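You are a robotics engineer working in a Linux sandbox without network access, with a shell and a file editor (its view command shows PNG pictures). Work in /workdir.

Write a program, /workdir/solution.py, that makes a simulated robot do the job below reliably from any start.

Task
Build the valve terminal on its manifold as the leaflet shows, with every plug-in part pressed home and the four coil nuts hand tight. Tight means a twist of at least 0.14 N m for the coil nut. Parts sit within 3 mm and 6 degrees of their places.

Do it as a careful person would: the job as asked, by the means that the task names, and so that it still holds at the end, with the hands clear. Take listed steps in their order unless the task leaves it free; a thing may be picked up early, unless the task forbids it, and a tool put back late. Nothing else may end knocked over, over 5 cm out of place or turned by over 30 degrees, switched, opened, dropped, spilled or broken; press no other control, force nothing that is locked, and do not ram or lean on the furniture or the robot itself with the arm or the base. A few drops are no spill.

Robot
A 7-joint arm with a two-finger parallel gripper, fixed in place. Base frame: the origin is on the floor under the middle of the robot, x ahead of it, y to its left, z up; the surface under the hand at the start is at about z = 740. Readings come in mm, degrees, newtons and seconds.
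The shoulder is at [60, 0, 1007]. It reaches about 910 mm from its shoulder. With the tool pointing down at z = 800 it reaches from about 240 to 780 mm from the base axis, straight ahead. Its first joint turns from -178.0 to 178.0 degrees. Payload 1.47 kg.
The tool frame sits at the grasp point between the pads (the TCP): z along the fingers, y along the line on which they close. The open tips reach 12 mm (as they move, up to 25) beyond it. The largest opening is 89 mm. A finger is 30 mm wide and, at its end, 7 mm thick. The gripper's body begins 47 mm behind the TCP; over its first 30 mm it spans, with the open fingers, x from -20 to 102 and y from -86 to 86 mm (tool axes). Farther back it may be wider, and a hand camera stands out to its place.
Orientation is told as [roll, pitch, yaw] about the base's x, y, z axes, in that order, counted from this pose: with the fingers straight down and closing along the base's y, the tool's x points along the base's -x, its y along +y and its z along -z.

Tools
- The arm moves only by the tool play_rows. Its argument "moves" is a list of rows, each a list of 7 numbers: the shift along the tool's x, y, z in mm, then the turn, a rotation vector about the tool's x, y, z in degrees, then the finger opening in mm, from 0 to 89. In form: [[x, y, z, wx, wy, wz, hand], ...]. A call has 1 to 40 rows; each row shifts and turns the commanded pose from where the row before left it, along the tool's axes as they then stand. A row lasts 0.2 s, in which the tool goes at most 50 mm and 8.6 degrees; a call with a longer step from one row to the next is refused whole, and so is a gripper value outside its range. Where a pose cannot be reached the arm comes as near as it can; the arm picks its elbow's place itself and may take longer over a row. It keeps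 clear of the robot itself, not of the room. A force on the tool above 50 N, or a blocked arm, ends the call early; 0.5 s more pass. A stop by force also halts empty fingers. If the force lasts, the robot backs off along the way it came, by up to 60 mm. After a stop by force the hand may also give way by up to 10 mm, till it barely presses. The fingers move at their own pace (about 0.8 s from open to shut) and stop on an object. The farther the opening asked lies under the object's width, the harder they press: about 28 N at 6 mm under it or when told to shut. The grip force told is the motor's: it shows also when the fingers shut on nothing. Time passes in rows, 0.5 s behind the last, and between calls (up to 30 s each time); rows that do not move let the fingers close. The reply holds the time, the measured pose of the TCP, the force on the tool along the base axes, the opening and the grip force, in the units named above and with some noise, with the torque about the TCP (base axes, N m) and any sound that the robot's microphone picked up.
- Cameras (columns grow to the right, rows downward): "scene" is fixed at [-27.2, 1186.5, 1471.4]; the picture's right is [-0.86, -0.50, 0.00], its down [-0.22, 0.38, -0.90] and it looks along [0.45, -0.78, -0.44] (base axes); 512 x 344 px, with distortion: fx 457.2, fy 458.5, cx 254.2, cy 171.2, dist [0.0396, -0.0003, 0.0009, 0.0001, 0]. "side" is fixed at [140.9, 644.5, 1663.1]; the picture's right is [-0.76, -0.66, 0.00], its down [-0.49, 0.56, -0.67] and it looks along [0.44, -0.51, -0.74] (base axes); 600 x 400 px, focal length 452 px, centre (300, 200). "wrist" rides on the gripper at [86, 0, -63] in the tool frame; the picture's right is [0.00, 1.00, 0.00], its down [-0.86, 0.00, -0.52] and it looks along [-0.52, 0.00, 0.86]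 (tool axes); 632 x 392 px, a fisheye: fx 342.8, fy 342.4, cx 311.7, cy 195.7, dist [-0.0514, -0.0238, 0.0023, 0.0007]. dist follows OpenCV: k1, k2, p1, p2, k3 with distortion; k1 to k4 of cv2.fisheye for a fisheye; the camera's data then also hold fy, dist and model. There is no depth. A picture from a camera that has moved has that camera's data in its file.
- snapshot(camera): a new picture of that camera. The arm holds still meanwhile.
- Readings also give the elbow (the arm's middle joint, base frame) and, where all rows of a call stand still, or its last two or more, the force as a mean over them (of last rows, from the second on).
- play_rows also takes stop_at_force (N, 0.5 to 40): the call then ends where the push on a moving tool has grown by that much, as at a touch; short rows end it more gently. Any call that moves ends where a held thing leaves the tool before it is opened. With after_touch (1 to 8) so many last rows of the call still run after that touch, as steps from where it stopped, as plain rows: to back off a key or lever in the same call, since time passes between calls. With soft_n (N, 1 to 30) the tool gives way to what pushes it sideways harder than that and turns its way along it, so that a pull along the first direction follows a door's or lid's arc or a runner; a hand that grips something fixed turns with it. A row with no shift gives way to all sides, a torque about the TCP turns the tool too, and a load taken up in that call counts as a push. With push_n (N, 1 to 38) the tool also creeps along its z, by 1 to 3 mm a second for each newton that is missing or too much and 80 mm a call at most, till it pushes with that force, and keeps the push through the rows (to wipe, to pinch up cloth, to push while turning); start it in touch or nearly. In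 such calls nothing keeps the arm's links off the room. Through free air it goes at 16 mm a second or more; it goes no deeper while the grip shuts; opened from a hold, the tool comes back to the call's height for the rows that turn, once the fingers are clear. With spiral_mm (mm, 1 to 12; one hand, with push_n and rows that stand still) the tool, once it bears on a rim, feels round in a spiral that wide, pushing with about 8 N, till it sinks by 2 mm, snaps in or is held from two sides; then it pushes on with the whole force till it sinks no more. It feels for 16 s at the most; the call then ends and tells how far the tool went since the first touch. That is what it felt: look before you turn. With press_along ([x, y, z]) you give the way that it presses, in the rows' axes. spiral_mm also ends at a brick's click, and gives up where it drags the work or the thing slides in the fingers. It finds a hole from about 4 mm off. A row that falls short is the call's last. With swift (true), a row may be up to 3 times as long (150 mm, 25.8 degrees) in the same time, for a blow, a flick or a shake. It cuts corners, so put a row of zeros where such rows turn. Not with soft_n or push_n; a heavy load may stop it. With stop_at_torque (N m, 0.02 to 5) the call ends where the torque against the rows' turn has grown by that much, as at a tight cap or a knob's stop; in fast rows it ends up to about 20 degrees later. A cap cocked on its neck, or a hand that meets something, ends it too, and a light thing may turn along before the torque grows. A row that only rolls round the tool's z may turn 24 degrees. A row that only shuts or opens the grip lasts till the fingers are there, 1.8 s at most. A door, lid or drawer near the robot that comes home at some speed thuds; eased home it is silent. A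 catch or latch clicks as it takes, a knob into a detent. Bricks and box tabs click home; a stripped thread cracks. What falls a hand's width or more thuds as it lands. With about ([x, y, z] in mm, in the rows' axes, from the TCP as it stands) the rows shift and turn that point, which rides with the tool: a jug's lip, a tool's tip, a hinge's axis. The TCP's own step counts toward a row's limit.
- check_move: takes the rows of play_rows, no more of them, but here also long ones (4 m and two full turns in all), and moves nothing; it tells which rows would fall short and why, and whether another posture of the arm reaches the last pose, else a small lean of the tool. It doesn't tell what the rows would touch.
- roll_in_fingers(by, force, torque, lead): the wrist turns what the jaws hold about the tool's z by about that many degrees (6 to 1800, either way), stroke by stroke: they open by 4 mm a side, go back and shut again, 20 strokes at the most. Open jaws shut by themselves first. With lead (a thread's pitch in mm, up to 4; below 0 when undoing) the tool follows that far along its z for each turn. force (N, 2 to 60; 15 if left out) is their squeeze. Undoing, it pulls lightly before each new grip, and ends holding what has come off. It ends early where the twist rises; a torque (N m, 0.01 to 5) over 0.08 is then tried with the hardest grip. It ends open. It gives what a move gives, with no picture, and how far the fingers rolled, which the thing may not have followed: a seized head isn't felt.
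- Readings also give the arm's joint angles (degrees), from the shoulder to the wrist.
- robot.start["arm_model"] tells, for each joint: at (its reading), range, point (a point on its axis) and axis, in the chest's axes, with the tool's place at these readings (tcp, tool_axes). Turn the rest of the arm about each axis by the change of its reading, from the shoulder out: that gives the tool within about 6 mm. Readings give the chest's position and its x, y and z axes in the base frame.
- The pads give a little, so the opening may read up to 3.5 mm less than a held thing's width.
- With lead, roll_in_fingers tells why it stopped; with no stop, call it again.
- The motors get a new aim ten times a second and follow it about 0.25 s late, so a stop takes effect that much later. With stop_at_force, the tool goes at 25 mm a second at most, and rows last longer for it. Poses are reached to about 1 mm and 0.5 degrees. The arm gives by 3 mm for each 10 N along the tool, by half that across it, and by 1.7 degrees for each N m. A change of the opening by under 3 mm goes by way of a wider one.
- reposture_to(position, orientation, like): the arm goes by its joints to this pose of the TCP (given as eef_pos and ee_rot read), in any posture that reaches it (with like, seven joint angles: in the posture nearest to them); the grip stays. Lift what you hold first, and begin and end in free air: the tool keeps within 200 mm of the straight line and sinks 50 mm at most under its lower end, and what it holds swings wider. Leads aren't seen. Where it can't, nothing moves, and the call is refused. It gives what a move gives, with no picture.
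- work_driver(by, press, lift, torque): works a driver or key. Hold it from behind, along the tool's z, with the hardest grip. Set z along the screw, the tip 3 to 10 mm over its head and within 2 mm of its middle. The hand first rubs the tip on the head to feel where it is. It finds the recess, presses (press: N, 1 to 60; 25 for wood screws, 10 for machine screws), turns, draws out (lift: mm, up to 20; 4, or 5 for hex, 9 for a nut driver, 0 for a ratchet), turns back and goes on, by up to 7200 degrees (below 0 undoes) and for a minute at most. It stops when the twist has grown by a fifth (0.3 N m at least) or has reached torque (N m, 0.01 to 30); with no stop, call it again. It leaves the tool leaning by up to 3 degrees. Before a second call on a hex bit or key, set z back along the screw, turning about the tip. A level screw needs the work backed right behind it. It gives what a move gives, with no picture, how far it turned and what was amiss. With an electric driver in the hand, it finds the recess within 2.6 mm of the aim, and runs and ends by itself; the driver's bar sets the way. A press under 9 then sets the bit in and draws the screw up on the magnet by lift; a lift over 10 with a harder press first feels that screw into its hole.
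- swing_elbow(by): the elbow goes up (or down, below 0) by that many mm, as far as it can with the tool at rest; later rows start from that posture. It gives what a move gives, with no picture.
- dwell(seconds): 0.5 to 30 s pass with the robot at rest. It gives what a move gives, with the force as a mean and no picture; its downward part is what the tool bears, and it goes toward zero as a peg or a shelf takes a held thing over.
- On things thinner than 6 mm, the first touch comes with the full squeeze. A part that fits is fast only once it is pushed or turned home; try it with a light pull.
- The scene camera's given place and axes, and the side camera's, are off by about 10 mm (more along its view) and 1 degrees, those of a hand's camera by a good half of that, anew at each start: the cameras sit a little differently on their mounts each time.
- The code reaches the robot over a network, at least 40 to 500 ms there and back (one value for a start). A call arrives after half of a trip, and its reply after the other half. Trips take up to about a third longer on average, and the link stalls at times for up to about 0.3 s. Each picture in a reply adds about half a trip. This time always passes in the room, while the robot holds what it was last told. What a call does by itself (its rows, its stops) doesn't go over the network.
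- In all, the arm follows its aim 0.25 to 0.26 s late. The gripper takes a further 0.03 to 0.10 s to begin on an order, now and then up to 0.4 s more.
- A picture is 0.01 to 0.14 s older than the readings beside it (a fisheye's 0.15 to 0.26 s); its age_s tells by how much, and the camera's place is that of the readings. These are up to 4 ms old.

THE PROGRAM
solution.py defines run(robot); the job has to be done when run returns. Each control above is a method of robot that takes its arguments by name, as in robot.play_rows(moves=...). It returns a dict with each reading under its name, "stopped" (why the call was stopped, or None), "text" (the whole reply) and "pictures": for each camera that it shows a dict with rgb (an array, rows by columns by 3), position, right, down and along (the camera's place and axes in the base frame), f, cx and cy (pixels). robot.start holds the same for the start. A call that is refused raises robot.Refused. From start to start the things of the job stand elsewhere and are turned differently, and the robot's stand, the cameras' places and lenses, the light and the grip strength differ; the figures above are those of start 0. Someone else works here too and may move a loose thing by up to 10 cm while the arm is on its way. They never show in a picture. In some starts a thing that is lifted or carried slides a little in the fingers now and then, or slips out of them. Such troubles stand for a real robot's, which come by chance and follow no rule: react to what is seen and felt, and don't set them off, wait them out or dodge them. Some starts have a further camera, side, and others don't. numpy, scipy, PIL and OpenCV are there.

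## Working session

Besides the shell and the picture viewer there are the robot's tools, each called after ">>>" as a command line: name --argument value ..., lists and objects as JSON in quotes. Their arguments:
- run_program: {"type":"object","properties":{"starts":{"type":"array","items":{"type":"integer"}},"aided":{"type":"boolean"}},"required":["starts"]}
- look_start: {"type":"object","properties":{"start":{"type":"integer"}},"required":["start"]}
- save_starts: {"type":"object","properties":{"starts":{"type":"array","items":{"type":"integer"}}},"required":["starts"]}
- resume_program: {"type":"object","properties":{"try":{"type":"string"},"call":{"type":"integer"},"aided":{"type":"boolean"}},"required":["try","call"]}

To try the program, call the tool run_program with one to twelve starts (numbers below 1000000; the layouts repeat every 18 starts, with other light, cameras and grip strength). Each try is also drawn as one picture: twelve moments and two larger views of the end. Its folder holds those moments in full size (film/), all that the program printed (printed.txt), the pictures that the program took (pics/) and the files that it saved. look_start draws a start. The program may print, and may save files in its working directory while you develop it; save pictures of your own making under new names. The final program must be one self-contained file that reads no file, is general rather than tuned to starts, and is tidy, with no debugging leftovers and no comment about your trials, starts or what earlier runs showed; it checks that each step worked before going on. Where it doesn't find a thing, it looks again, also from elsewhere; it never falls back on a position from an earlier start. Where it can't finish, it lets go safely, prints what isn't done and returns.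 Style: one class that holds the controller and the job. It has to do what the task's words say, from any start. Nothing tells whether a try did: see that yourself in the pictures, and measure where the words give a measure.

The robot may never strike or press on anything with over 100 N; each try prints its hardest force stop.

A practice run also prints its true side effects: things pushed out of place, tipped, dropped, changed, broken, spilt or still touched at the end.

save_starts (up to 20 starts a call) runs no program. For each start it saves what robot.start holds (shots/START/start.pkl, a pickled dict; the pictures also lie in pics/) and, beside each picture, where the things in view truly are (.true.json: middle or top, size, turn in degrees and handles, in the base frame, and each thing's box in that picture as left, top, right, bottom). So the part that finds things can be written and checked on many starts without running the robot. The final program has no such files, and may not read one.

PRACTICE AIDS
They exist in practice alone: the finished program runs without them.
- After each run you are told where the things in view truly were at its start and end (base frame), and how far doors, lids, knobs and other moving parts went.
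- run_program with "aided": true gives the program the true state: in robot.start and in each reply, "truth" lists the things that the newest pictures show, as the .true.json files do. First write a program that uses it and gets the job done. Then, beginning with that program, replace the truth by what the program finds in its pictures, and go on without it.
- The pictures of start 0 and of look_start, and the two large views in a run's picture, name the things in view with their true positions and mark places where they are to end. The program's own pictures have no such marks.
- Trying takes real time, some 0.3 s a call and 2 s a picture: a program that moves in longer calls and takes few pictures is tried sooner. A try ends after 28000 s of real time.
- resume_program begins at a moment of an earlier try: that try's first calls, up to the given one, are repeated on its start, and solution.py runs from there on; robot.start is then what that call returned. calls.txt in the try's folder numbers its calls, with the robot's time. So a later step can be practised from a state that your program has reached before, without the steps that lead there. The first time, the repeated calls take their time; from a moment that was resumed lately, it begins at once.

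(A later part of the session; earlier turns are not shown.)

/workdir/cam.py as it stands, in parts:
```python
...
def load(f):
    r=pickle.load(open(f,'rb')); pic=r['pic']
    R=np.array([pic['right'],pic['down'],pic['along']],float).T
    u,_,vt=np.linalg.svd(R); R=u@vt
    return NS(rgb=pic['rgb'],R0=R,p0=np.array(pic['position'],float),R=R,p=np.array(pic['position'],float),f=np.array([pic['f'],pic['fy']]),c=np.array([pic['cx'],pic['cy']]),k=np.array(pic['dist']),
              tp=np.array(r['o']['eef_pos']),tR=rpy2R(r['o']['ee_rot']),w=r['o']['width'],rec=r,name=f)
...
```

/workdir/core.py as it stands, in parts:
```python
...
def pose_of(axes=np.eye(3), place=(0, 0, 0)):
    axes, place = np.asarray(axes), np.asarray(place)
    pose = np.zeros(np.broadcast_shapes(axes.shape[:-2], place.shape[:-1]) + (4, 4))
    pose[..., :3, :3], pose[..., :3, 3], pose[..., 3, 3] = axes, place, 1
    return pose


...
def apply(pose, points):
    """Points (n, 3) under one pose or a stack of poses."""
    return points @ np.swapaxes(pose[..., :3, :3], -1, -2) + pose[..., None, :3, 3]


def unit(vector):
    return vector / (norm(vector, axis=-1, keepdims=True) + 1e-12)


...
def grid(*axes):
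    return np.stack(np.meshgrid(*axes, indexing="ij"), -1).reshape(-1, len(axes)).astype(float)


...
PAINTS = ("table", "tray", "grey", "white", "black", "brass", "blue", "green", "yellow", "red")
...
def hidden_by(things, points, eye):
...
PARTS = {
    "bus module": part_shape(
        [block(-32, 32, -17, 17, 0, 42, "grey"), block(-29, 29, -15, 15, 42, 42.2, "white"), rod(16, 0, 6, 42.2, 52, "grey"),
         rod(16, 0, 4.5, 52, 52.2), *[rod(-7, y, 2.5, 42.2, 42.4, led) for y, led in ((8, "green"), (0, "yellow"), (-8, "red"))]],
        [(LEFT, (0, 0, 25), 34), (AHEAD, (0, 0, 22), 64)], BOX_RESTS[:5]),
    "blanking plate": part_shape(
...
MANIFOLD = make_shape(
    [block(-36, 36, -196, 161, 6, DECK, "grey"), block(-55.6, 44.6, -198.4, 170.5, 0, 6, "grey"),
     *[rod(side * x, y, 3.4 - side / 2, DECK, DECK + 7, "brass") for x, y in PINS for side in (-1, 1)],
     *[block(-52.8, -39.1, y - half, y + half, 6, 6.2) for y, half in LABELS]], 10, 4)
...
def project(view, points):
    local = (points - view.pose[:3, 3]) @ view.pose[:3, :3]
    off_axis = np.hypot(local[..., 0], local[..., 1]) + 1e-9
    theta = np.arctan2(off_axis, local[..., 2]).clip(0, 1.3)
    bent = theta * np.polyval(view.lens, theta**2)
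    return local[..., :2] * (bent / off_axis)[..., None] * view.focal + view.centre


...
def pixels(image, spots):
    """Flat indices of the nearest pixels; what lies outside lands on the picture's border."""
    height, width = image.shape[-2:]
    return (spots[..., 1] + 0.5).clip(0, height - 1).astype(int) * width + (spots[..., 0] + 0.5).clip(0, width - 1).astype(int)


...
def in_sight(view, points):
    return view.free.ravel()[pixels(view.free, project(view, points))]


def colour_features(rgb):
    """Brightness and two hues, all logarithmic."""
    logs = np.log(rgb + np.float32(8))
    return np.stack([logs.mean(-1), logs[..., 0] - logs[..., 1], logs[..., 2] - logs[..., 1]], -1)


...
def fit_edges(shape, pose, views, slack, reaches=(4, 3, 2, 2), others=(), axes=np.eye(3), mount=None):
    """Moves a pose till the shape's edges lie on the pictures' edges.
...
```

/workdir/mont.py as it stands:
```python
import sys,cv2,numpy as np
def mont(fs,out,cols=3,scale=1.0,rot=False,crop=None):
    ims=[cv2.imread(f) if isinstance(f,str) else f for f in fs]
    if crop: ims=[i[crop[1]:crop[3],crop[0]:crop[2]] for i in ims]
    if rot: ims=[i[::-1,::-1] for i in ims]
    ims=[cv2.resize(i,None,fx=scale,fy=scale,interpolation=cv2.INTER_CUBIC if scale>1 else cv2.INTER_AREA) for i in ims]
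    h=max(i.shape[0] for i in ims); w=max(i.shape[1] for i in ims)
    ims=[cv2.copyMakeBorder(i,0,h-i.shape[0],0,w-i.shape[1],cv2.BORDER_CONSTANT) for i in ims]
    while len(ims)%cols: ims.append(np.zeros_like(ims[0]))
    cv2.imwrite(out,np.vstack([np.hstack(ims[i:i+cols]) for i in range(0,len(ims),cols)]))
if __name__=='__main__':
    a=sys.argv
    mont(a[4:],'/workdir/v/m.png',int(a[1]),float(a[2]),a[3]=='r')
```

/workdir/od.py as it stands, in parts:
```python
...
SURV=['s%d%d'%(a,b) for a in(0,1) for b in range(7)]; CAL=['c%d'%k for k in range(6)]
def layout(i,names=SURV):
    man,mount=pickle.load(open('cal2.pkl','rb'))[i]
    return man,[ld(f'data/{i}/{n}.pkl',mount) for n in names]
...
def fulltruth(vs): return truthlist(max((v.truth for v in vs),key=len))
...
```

View /workdir/v/m.png

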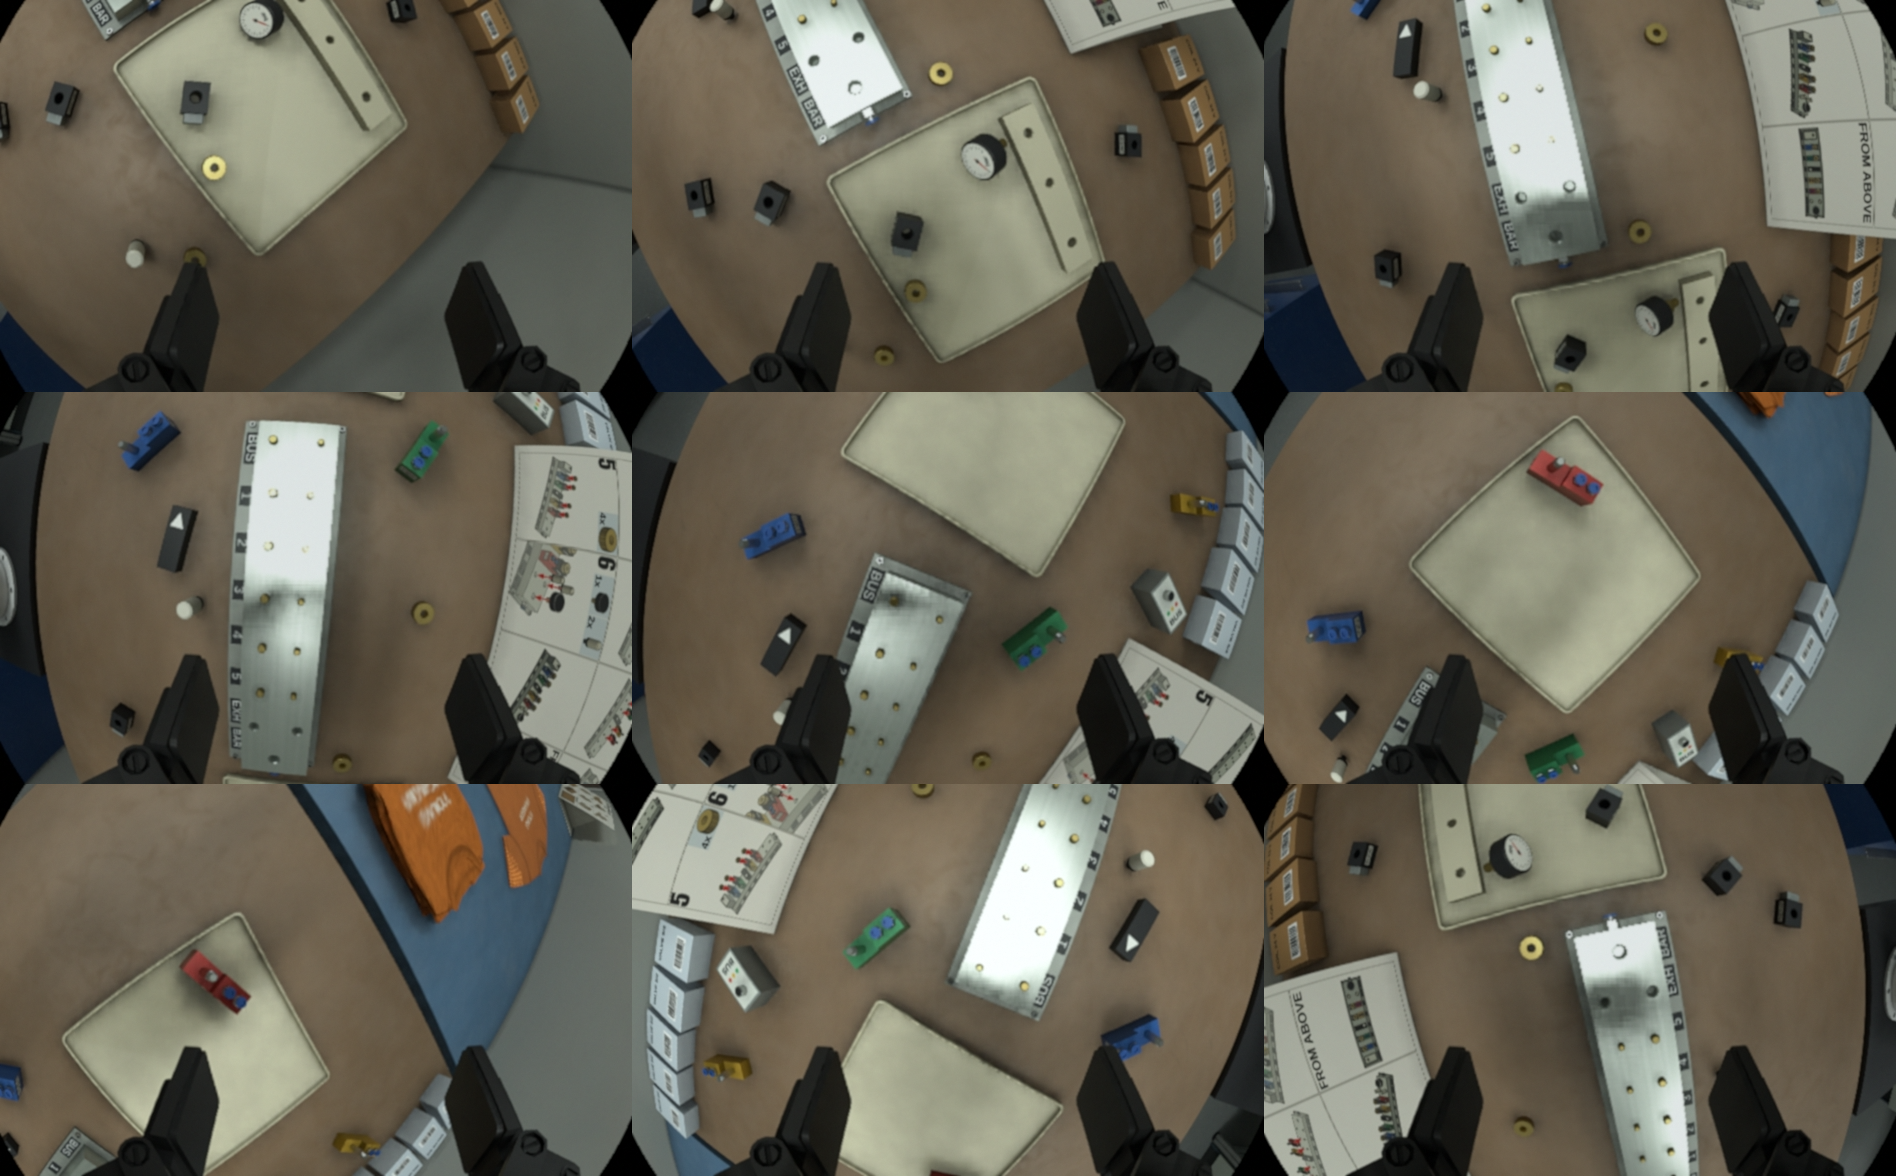

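```bash
cd /workdir; python3 mont.py 5 0.6 n $(for i in $(seq 0 17); do echo data/$i/s02.png; done)
```

```text
(no output)
```

View /workdir/v/m.png

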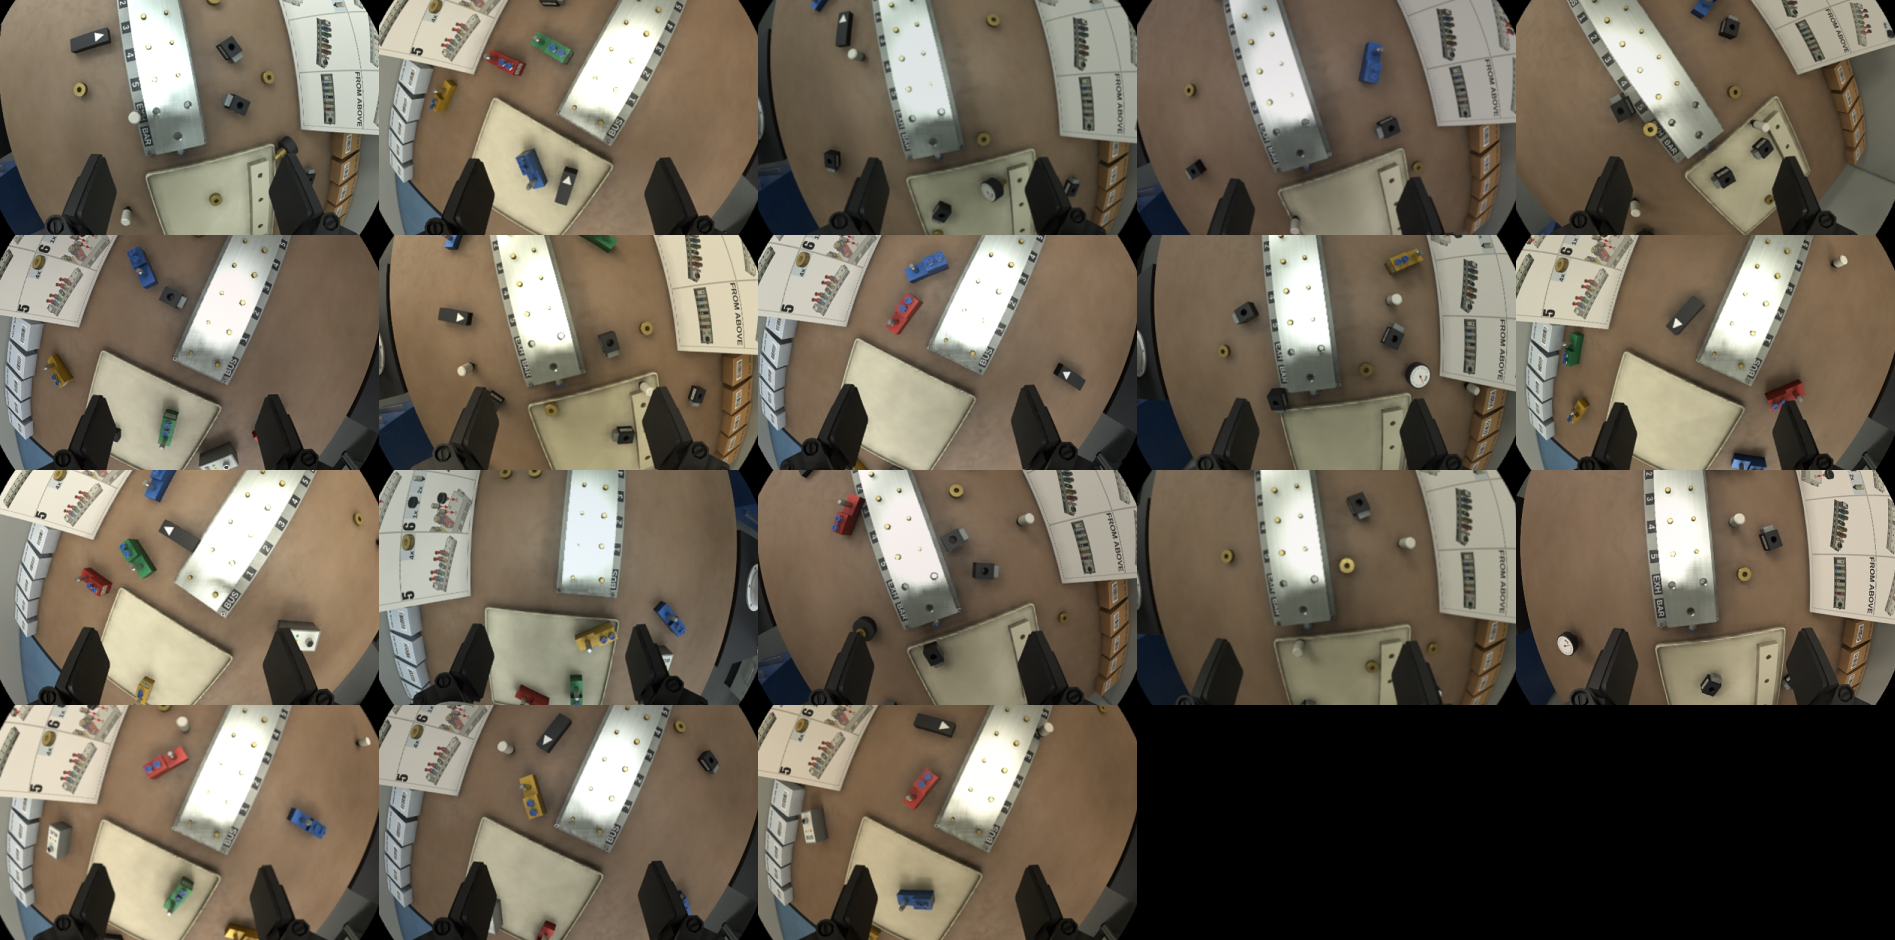

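```bash
cd /workdir; export OMP_NUM_THREADS=1; cat > col1.py <<'E'
from od import *
BENCH=np.vstack([grid(np.arange(-200,-80,8),np.arange(-190,190,8),[0]),grid(np.arange(70,190,8),np.arange(-190,190,8),[0])])
def sample(v,pts):
    ok=in_sight(v,pts); return v.rgb.reshape(-1,3)[pixels(v.free,project(v,pts[ok]))]
if __name__=='__main__':
  for i in range(18):
    man,vs=layout(i,CAL+SURV); P=apply(man,BENCH)
    s=[sample(v,P) for v in vs]
    print(i,np.median(np.vstack(s),0),np.median(np.vstack(s[:6]),0),np.median(np.vstack(s[6:]),0),[int(np.median(x[:,1])) for x in s if len(x)>200])
E
python3 col1.py
```

```text
0 [123. 109.  89.] [119. 104.  84.] [126. 111.  92.] [99, 110, 113, 99, 104, 100, 136, 114, 119, 108, 99, 118, 124, 105, 104, 119]
1 [125. 103.  78.] [122. 100.  75.] [128. 106.  81.] [92, 99, 105, 99, 100, 103, 117, 108, 113, 98, 92, 119, 111, 98, 104, 96]
2 [102.  89.  71.] [98. 86. 67.] [104.  92.  74.] [87, 82, 83, 88, 88, 94, 105, 95, 88, 85, 85, 88, 106, 97, 88, 96]
3 [102.  85.  71.] [98. 81. 67.] [104.  87.  72.] [81, 79, 85, 77, 81, 85, 90, 92, 93, 88, 82, 86, 84, 80, 87, 95]
4 [105.  87.  66.] [101.  82.  62.] [109.  90.  69.] [86, 93, 81, 84, 78, 78, 93, 95, 91, 84, 85, 102, 91, 94, 90, 83]
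5 [111.  94.  77.] [109.  91.  74.] [113.  95.  78.] [89, 90, 85, 87, 97, 93, 95, 93, 93, 98, 99, 107, 99, 87, 101, 94]
6 [124. 101.  74.] [119.  96.  70.] [127. 103.  76.] [99, 95, 97, 91, 100, 94, 127, 112, 110, 95, 108, 102, 102, 98, 98, 107]
7 [125. 105.  84.] [123. 102.  82.] [126. 106.  86.] [99, 106, 104, 98, 98, 107, 111, 109, 110, 102, 115, 107, 106, 101, 101, 105]
8 [100.  85.  66.] [99. 84. 65.] [100.  86.  67.] [86, 97, 87, 74, 78, 83, 101, 97, 87, 87, 87, 92, 82, 82, 80, 82]
9 [119.  98.  74.] [117.  96.  72.] [121. 100.  76.] [101, 93, 102, 91, 95, 108, 106, 103, 102, 93, 109, 108, 102, 91, 101, 95]
10 [152. 126.  96.] [149. 123.  93.] [154. 129. 100.] [118, 127, 120, 114, 126, 127, 133, 133, 131, 128, 121, 145, 146, 131, 118, 111]
11 [117. 101.  81.] [116. 100.  80.] [117. 102.  82.] [97, 98, 98, 99, 107, 100, 102, 105, 96, 107, 97, 104, 111, 103, 94, 102]
12 [105.  86.  68.] [100.  82.  64.] [108.  89.  70.] [84, 88, 79, 76, 80, 87, 102, 100, 88, 83, 80, 91, 92, 91, 85, 90]
13 [90. 75. 56.] [86. 71. 54.] [92. 77. 58.] [69, 69, 75, 70, 74, 71, 92, 92, 78, 71, 69, 77, 74, 77, 78, 83]
14 [120.  97.  75.] [117.  94.  72.] [121.  98.  76.] [91, 101, 100, 94, 93, 87, 101, 102, 99, 91, 90, 122, 100, 99, 94, 95]
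15 [128. 104.  79.] [124. 100.  76.] [131. 106.  82.] [97, 95, 103, 105, 102, 99, 106, 115, 107, 101, 102, 123, 105, 118, 102, 97]
16 [109.  91.  72.] [106.  88.  70.] [110.  92.  73.] [96, 80, 92, 84, 90, 95, 104, 92, 91, 86, 89, 104, 102, 91, 88, 93]
17 [106.  84.  61.] [102.  80.  57.] [110.  87.  64.] [87, 78, 80, 74, 79, 85, 87, 94, 84, 83, 84, 99, 96, 87, 86, 83]
```

```bash
cd /workdir; export OMP_NUM_THREADS=1; cat > col2.py <<'E'
from od import *
from col1 import BENCH,sample
GA={5:(179.2,-187.2),17:(148.9,-151.9)}
rows=[]
for i in range(18):
    man,vs=layout(i,CAL+SURV); P=apply(man,BENCH)
    gain=np.array([120,100,78])/np.median(np.vstack([sample(v,P) for v in vs[:6]]),0)
    T=fulltruth(vs)
    if i in GA: T.append(SimpleNamespace(kind='gauge',shape=PARTS['gauge'],pose=man@pose_of(np.eye(3),(*GA[i],0)),tilt=0))
    M=SimpleNamespace(shape=MANIFOLD,pose=man)
    for t in T:
        if t.tilt>2: continue
        p0=t.pose
        t.pose,met,_=fit_edges(t.shape,t.pose,vs,(3,3,1,.01,.01,.01 if t.shape.round else 5),others=[M]+[u for u in T if u is not t])
        d=t.pose[:3,3]-p0[:3,3]
        if norm(d)>1.5 or met<0.55: print(i,t.kind,d,round(met,2))
        if met<0.55 or norm(d)>3: continue
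        pts=apply(t.pose,t.shape.skin); nr=t.shape.normals@t.pose[:3,:3].T
        ed=t.shape.edges[t.shape.edges[:,12]==0,:3]
        far=norm(t.shape.skin[:,None]-ed,axis=2).min(1)>1.8
        for v in vs:
            eye=v.pose[:3,3]; ok=far&((unit(eye-pts)*nr).sum(1)>0.3)&in_sight(v,pts)&(norm(pts-eye,axis=1)<450)
            if not ok.any(): continue
            ok[ok]=~hidden_by([M]+T,pts[ok]+0.3*nr[ok],eye)
            c=v.rgb.reshape(-1,3)[pixels(v.free,project(v,pts[ok]))]
            rows.append(np.c_[c,np.tile(gain,(len(c),1)),t.shape.paints[ok],np.full(len(c),list(PARTS).index(t.kind)),np.full(len(c),i),nr[ok,2]])
    # table and tray samples
    for k,G in ((0,np.vstack([grid(np.arange(-280,-70,14),np.arange(-550,550,14),[0]),grid(np.arange(70,200,14),np.arange(-170,170,14),[0])])),(1,np.vstack([grid(np.arange(10,100,5),np.arange(285,360,5),[4]),grid(np.arange(10,100,5),np.arange(-400,-310,5),[4])]))):
        if k==0: G=G[(G[:,0]<-150)|(abs(G[:,1])<170)]
        pts=apply(man,G)
        for v in vs:
            ok=in_sight(v,pts)&(norm(pts-v.pose[:3,3],axis=1)<500)
            ok[ok]=~hidden_by([M]+T,pts[ok],v.pose[:3,3])
            c=v.rgb.reshape(-1,3)[pixels(v.free,project(v,pts[ok]))]
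            rows.append(np.c_[c,np.tile(gain,(len(c),1)),np.full(len(c),k),np.full(len(c),-1),np.full(len(c),i),np.ones(len(c))])
rows=np.vstack(rows).astype(np.float32); np.save('cols.npy',rows); print(np.bincount(rows[:,6].astype(int)))
E
time python3 col2.py
```

```text
0 red valve [ 0.96  1.33 -1.81] 0.87
13 silencer [ 0.15 -0.3  -1.52] 0.66
15 coil [ 0.39 -0.62 -1.35] 0.67
16 green valve [ 0.8   1.31 -0.81] 0.82
[128720  75071  29575  26625  56591  30842  16525   9753   8758  11027]
real	0m31.797s
user	0m31.586s
sys	0m0.154s
```

```bash
cd /workdir; export OMP_NUM_THREADS=1; cat > col3.py <<'E'
from od import *
r=np.load('cols.npy'); f=colour_features(r[:,:3]*r[:,3:6]); lab=r[:,6].astype(int)
COL=[(40,90,160),(0,200,200),(128,128,128),(255,0,255),(0,0,0),(0,140,255),(255,0,0),(0,200,0),(0,255,255),(0,0,255)]
def plot(a,b,ra,rb,sel=None):
    im=np.full((620,620,3),235,np.uint8); idx=np.concatenate([np.random.default_rng(0).permutation(np.where(lab==k)[0])[:4000] for k in range(10)]); np.random.default_rng(1).shuffle(idx)
    x=((a[idx]-ra[0])/(ra[1]-ra[0])*619).astype(int).clip(0,619); y=(619-(b[idx]-rb[0])/(rb[1]-rb[0])*619).astype(int).clip(0,619)
    im[y,x]=np.array(COL)[lab[idx]]; return im
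L,a,b=f.T
top=np.hstack([plot(a,b,(-1.2,1.3),(-1.4,1.0)),plot(a,b,(-.2,.35),(-.6,.25)),plot(b,L,(-1.3,.5),(2.5,5.9))])
bot=np.hstack([plot(a,L,(-.2,.35),(2.5,5.9)),plot(b,L,(-.4,.2),(2.5,5.9)),plot(a+b,L,(-.4,.2),(2.5,5.9))])
cv2.imwrite('v/m.png',np.vstack([top,bot]))
for k in range(10): print(PAINTS[k],np.percentile(f[lab==k],[5,50,95],axis=0).T.round(2).tolist())
for kind,p in((0,2),(0,3),(0,4),(1,3),(1,4),(6,2),(6,4),(9,3),(9,4),(8,3),(8,4),(2,2),(7,5),(8,5)):
    s=(lab==p)&(r[:,7]==kind); 
    if s.sum(): print(list(PARTS)[kind],PAINTS[p],s.sum(),np.percentile(f[s],[5,50,95],axis=0).T.astype(float).round(2).tolist())
E
python3 col3.py | sed 's/\([0-9]\.[0-9][0-9]\)[0-9]*/\1/g'
```

```text
table [[4.49, 4.7, 4.9], [0.13, 0.16, 0.19], [-0.25, -0.22, -0.17]]
tray [[4.96, 5.2, 5.38], [0.01, 0.03, 0.04], [-0.2, -0.17, -0.14]]
grey [[3.83, 4.34, 4.93], [-0.13, 0.0, 0.18], [-0.3, -0.11, -0.01]]
white [[4.42, 5.09, 5.48], [-0.03, 0.01, 0.07], [-0.19, -0.11, -0.04]]
black [[2.76, 3.78, 4.25], [-0.04, 0.01, 0.18], [-0.31, -0.06, 0.0]]
brass [[3.7, 4.42, 5.23], [0.09, 0.13, 0.28], [-0.77, -0.53, -0.39]]
blue [[3.5, 4.19, 4.72], [-0.54, -0.36, -0.06], [0.11, 0.38, 0.5]]
green [[3.42, 4.02, 4.73], [-0.73, -0.55, -0.08], [-0.56, -0.42, -0.15]]
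yellow [[3.67, 4.25, 4.89], [0.11, 0.24, 0.3], [-1.19, -0.93, -0.33]]
red [[3.34, 3.96, 4.76], [0.33, 0.86, 1.05], [-0.34, -0.2, -0.05]]
bus module grey 12313 [[3.79, 4.23, 4.66], [-0.03, 0.01, 0.06], [-0.18, -0.12, -0.07]]
bus module white 5991 [[4.97, 5.35, 5.5], [-0.03, -0.02, -0.01], [-0.08, -0.06, -0.03]]
bus module black 178 [[3.82, 4.09, 4.54], [-0.04, -0.02, 0.02], [-0.11, -0.05, -0.01]]
blanking plate white 717 [[5.35, 5.49, 5.61], [-0.03, -0.02, 0.0], [-0.07, -0.05, -0.02]]
blanking plate black 18633 [[2.91, 3.94, 4.31], [-0.04, 0.0, 0.15], [-0.24, -0.04, 0.0]]
coil grey 10398 [[3.8, 4.5, 4.94], [-0.05, -0.01, 0.06], [-0.17, -0.08, -0.04]]
coil black 32524 [[2.66, 3.76, 4.2], [-0.04, 0.0, 0.15], [-0.25, -0.05, 0.0]]
silencer white 19134 [[4.38, 4.93, 5.39], [-0.0, 0.02, 0.08], [-0.2, -0.13, -0.09]]
silencer black 3223 [[2.68, 3.43, 4.31], [-0.01, 0.11, 0.23], [-0.38, -0.21, -0.06]]
gauge white 783 [[5.02, 5.44, 5.57], [-0.01, 0.0, 0.08], [-0.09, -0.05, -0.03]]
gauge black 632 [[3.23, 3.52, 3.77], [0.0, 0.06, 0.14], [-0.24, -0.11, -0.03]]
blue valve grey 2114 [[4.04, 4.4, 5.05], [-0.38, -0.05, 0.09], [-0.13, 0.1, 0.41]]
nut brass 30769 [[3.7, 4.42, 5.23], [0.09, 0.13, 0.28], [-0.77, -0.53, -0.39]]
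gauge brass 73 [[3.3, 3.74, 4.1], [0.15, 0.21, 0.27], [-0.77, -0.56, -0.3]]
```

View /workdir/v/m.png

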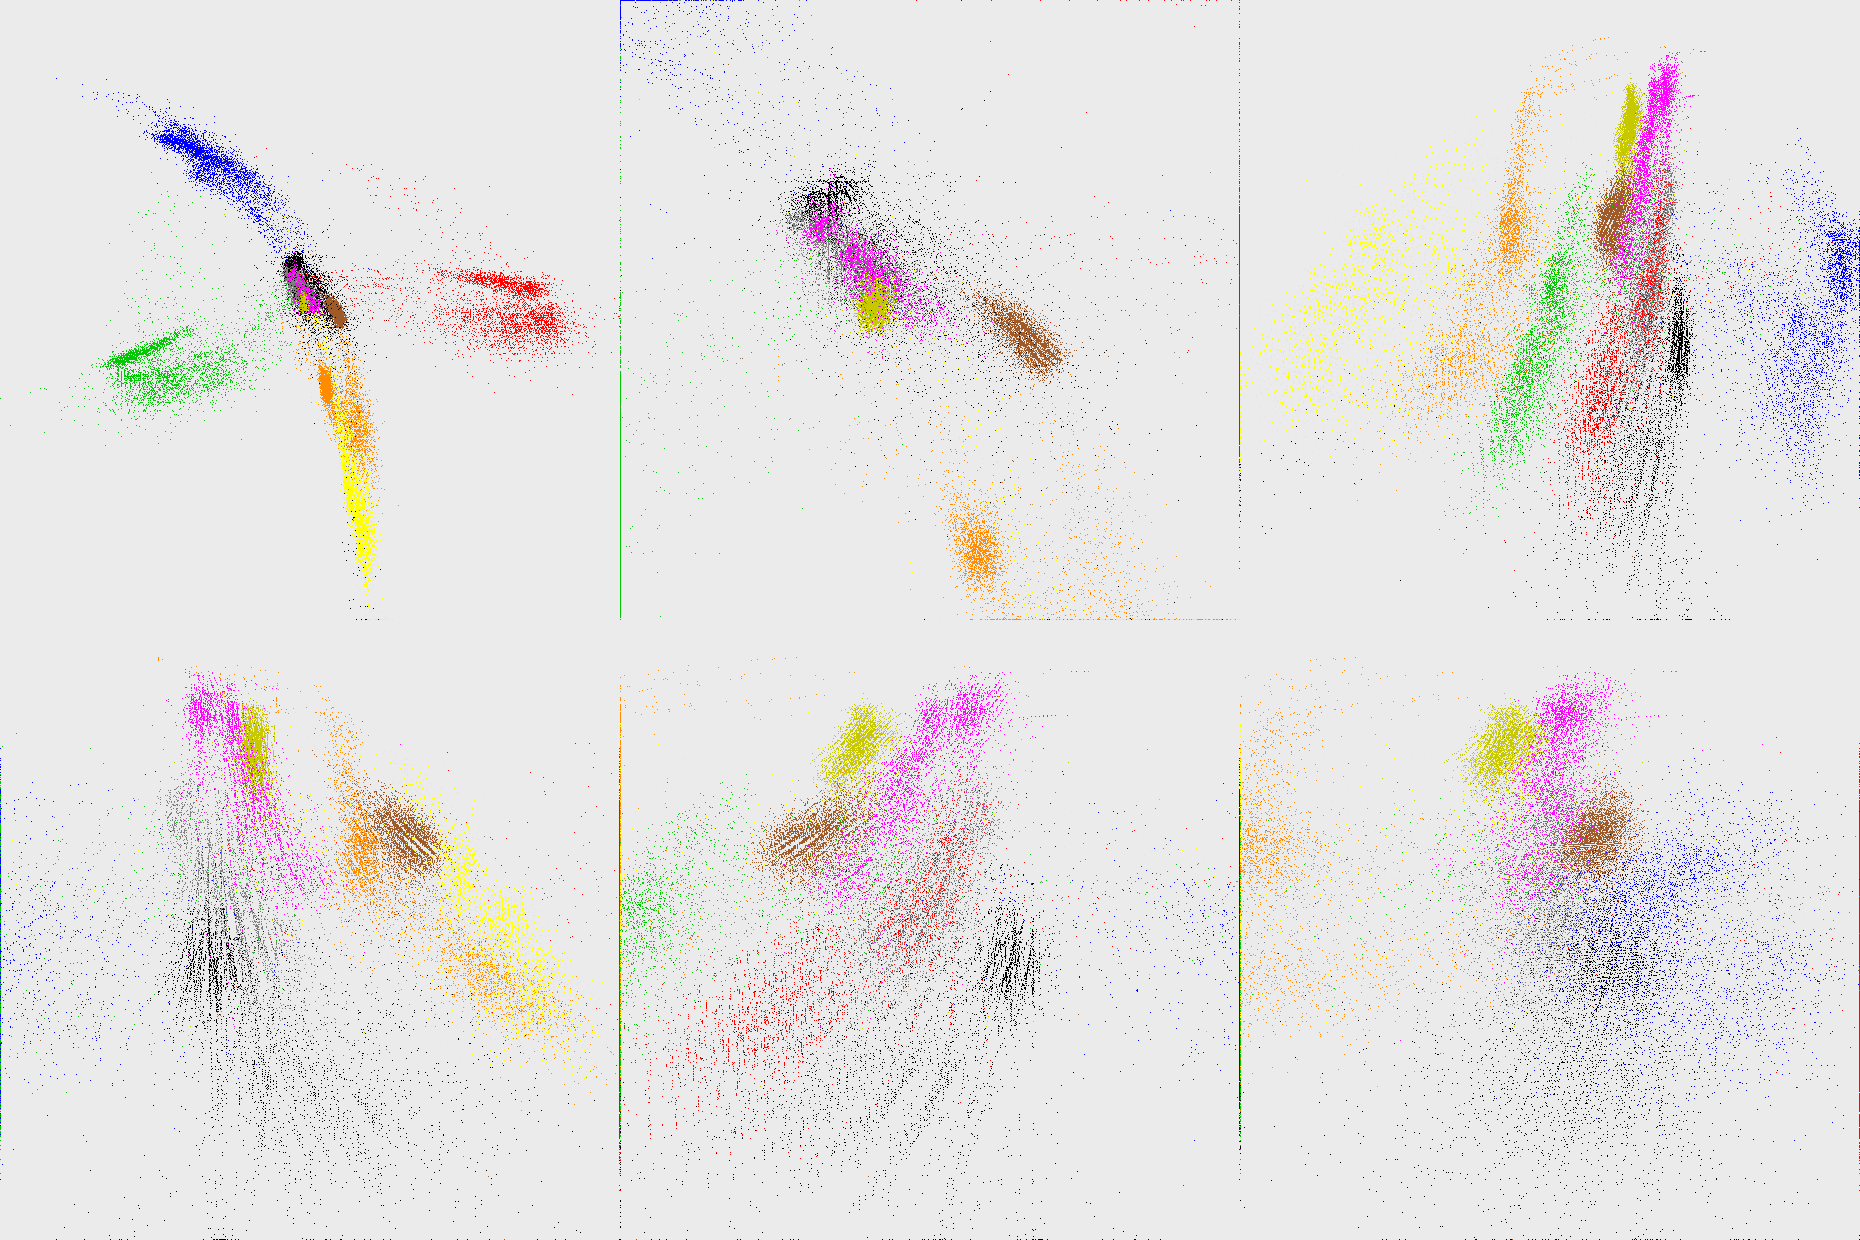

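```bash
cd /workdir; export OMP_NUM_THREADS=1; cat > col4.py <<'E'
from od import *
r=np.load('cols.npy'); f=colour_features(r[:,:3]*r[:,3:6]).astype(float); lab=r[:,6].astype(int)
NU=5
def ll(c,f):
    l,sl,a,ka,sa,b,kb,sb=c; d=f[:,0]-l
    q=(d/sl)**2+((f[:,1]-a-ka*d)/sa)**2+((f[:,2]-b-kb*d)/sb)**2
    return (1+q/NU)**(-(NU+3)/2)/(sl*sa*sb),q
def fit(f,n):
    f=f[np.random.default_rng(0).permutation(len(f))[:20000]]
    w=np.array([np.digitize(f[:,0],np.quantile(f[:,0],np.arange(1,n)/n))==k for k in range(n)],float); u=np.ones_like(w)
    for it in range(60):
        C=[]
        for k in range(n):
            W=w[k]*u[k]; m=W@f/W.sum(); d=f-m; S=(d.T*W)@d/w[k].sum(); ka,kb=S[0,1]/S[0,0],S[0,2]/S[0,0]
            C.append((m[0],S[0,0]**.5,m[1],ka,(S[1,1]-ka*S[0,1])**.5,m[2],kb,(S[2,2]-kb*S[0,2])**.5))
        L=[ll(c,f) for c in C]; w=np.array([l[0] for l in L])*w.mean(1)[:,None]; w/=w.sum(0); u=np.array([(NU+3)/(NU+l[1]) for l in L])
    return C,w.mean(1)
for k in range(10):
    s=lab==k
    if PAINTS[k] in('grey','black'): s&=np.isin(r[:,7],(0,1,6,8,9))
    for n in (1,2):
        C,w=fit(f[s],n)
        for c,x in zip(C,w): print(PAINTS[k],n,round(x,2),tuple(float(round(y,3)) for y in c))
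E
python3 col4.py
```

```text
table 1 1.0 (4.702, 0.103, 0.161, -0.064, 0.014, -0.216, 0.109, 0.02)
table 2 0.52 (4.682, 0.077, 0.171, -0.039, 0.009, -0.231, 0.075, 0.014)
table 2 0.48 (4.729, 0.125, 0.148, -0.045, 0.011, -0.196, 0.076, 0.016)
tray 1 1.0 (5.202, 0.107, 0.027, -0.01, 0.006, -0.169, 0.065, 0.012)
tray 2 0.59 (5.148, 0.101, 0.025, -0.025, 0.006, -0.177, 0.05, 0.011)
tray 2 0.41 (5.273, 0.071, 0.028, -0.021, 0.005, -0.159, -0.015, 0.01)
grey 1 1.0 (4.356, 0.3, 0.004, -0.068, 0.02, -0.105, 0.086, 0.026)
grey 2 0.72 (4.265, 0.264, 0.016, -0.058, 0.02, -0.122, 0.067, 0.024)
grey 2 0.28 (4.594, 0.274, -0.025, -0.046, 0.012, -0.066, 0.053, 0.013)
white 1 1.0 (5.069, 0.31, 0.015, -0.069, 0.017, -0.111, 0.113, 0.021)
white 2 0.75 (4.98, 0.293, 0.025, -0.052, 0.014, -0.127, 0.089, 0.017)
white 2 0.25 (5.354, 0.127, -0.02, 0.006, 0.007, -0.059, 0.023, 0.013)
black 1 1.0 (3.77, 0.378, 0.014, -0.082, 0.036, -0.066, 0.119, 0.051)
black 2 0.53 (3.371, 0.352, 0.062, -0.031, 0.053, -0.141, 0.02, 0.07)
black 2 0.47 (4.009, 0.15, -0.014, 0.0, 0.014, -0.023, 0.009, 0.016)
brass 1 1.0 (4.401, 0.407, 0.16, -0.134, 0.026, -0.554, 0.175, 0.066)
brass 2 0.5 (3.994, 0.262, 0.225, -0.168, 0.023, -0.626, 0.28, 0.094)
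brass 2 0.5 (4.685, 0.224, 0.119, -0.026, 0.009, -0.508, 0.067, 0.025)
blue 1 1.0 (4.167, 0.353, -0.359, -0.106, 0.112, 0.376, 0.101, 0.083)
blue 2 0.57 (3.927, 0.301, -0.273, 0.089, 0.102, 0.303, -0.092, 0.082)
blue 2 0.43 (4.438, 0.183, -0.445, 0.194, 0.06, 0.445, -0.048, 0.035)
green 1 1.0 (4.011, 0.364, -0.542, -0.03, 0.15, -0.428, 0.185, 0.05)
green 2 0.37 (3.827, 0.349, -0.359, 0.289, 0.139, -0.415, 0.318, 0.06)
green 2 0.63 (4.127, 0.337, -0.611, 0.034, 0.092, -0.423, 0.183, 0.031)
yellow 1 1.0 (4.244, 0.332, 0.236, -0.096, 0.023, -0.938, 0.329, 0.137)
yellow 2 0.75 (4.295, 0.314, 0.237, -0.101, 0.015, -0.964, 0.38, 0.088)
yellow 2 0.25 (4.077, 0.374, 0.211, -0.16, 0.032, -0.726, 0.625, 0.14)
red 1 1.0 (3.975, 0.393, 0.856, -0.171, 0.14, -0.195, 0.185, 0.052)
red 2 0.72 (3.78, 0.289, 0.86, -0.308, 0.151, -0.239, 0.166, 0.056)
red 2 0.28 (4.421, 0.236, 0.838, -0.347, 0.065, -0.099, 0.068, 0.02)
```

```bash
cd /workdir; export OMP_NUM_THREADS=1; cat > find.py <<'E'


# ---------------------------------------------------------------- colours

BENCH_RGB = np.array([120, 100, 78])  # pictures are balanced so that the bench has this colour
# paint, weight, then mean and spread of brightness, and mean, trend with brightness and spread of both hues
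COLOURS = (
    ("table", 4.0, 4.70, 0.16, 0.161, -0.06, 0.016, -0.216, 0.10, 0.024),
    ("table", 1.0, 4.30, 0.25, 0.190, -0.06, 0.022, -0.265, 0.10, 0.035),
    ("tray", 2.0, 5.20, 0.13, 0.027, -0.01, 0.009, -0.170, 0.06, 0.014),
    ("tray", 0.6, 4.80, 0.30, 0.045, -0.05, 0.016, -0.225, 0.13, 0.028),
    ("grey", 1.0, 4.40, 0.30, 0.004, -0.07, 0.022, -0.100, 0.09, 0.030),
    ("white", 0.7, 5.00, 0.28, 0.022, -0.05, 0.016, -0.120, 0.09, 0.020),
    ("white", 0.4, 5.38, 0.18, -0.018, 0.00, 0.016, -0.055, 0.02, 0.024),
    ("black", 1.0, 3.30, 0.36, 0.055, -0.03, 0.050, -0.125, 0.02, 0.070),
    ("black", 0.6, 3.98, 0.17, -0.012, 0.00, 0.020, -0.026, 0.01, 0.024),
    ("brass", 0.5, 4.00, 0.30, 0.220, -0.16, 0.030, -0.630, 0.25, 0.090),
    ("brass", 0.5, 4.80, 0.32, 0.116, -0.03, 0.020, -0.500, 0.07, 0.055),
    ("blue", 1.0, 4.17, 0.45, -0.360, -0.10, 0.115, 0.380, 0.10, 0.095),
    ("green", 1.0, 4.05, 0.45, -0.520, -0.03, 0.150, -0.420, 0.19, 0.065),
    ("yellow", 1.0, 4.30, 0.40, 0.235, -0.10, 0.030, -0.940, 0.35, 0.115),
    ("red", 1.0, 4.00, 0.45, 0.830, -0.17, 0.160, -0.190, 0.18, 0.065),
)
ALIKE = (("grey", "white"), ("grey", "black"), ("brass", "yellow"))


def paint_shares(rgb):
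    """For each paint and pixel, how likely the pixel shows that paint."""
    light, redness, blueness = np.moveaxis(colour_features(rgb), -1, 0)
    shares = np.zeros((len(PAINTS), *light.shape), np.float32)
    for paint, weight, mean, spread, red, red_trend, red_spread, blue, blue_trend, blue_spread in COLOURS:
        step = light - mean
        off = (step / spread) ** 2 + ((redness - red - red_trend * step) / red_spread) ** 2
        off += ((blueness - blue - blue_trend * step) / blue_spread) ** 2
        shares[PAINTS.index(paint)] += weight / (spread * red_spread * blue_spread) / (1 + off / 5) ** 4
    return shares / shares.sum(0)
E
cat > t3.py <<'E'
from od import *
import sys
exec(open('find.py').read())
from col1 import BENCH,sample
COL=np.array([(40,70,110),(120,170,170),(150,150,150),(255,255,255),(0,0,0),(0,140,255),(255,0,0),(0,200,0),(0,255,255),(0,0,255)])
ims=[]
for a in sys.argv[1:]:
    i,n=a.split(':'); i=int(i)
    man,vs=layout(i,CAL+[n]); P=apply(man,BENCH); gain=np.float32(BENCH_RGB/np.median(np.vstack([sample(v,P) for v in vs[:6]]),0))
    t=time.time(); s=paint_shares(cv2.GaussianBlur(vs[-1].rgb*gain,(3,3),0.6)); 
    ims.append(np.einsum('kij,kc->ijc',s,COL).astype(np.uint8))
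print(time.time()-t)
cv2.imwrite('v/m.png',np.vstack([np.hstack(ims[k:k+3]) for k in range(0,len(ims),3)]))
E
python3 t3.py 0:s01 4:s01 6:s01 13:s01 10:s04 12:s01 2:s14 1:s15 17:s02
```

```text
0.04834699630737305
```

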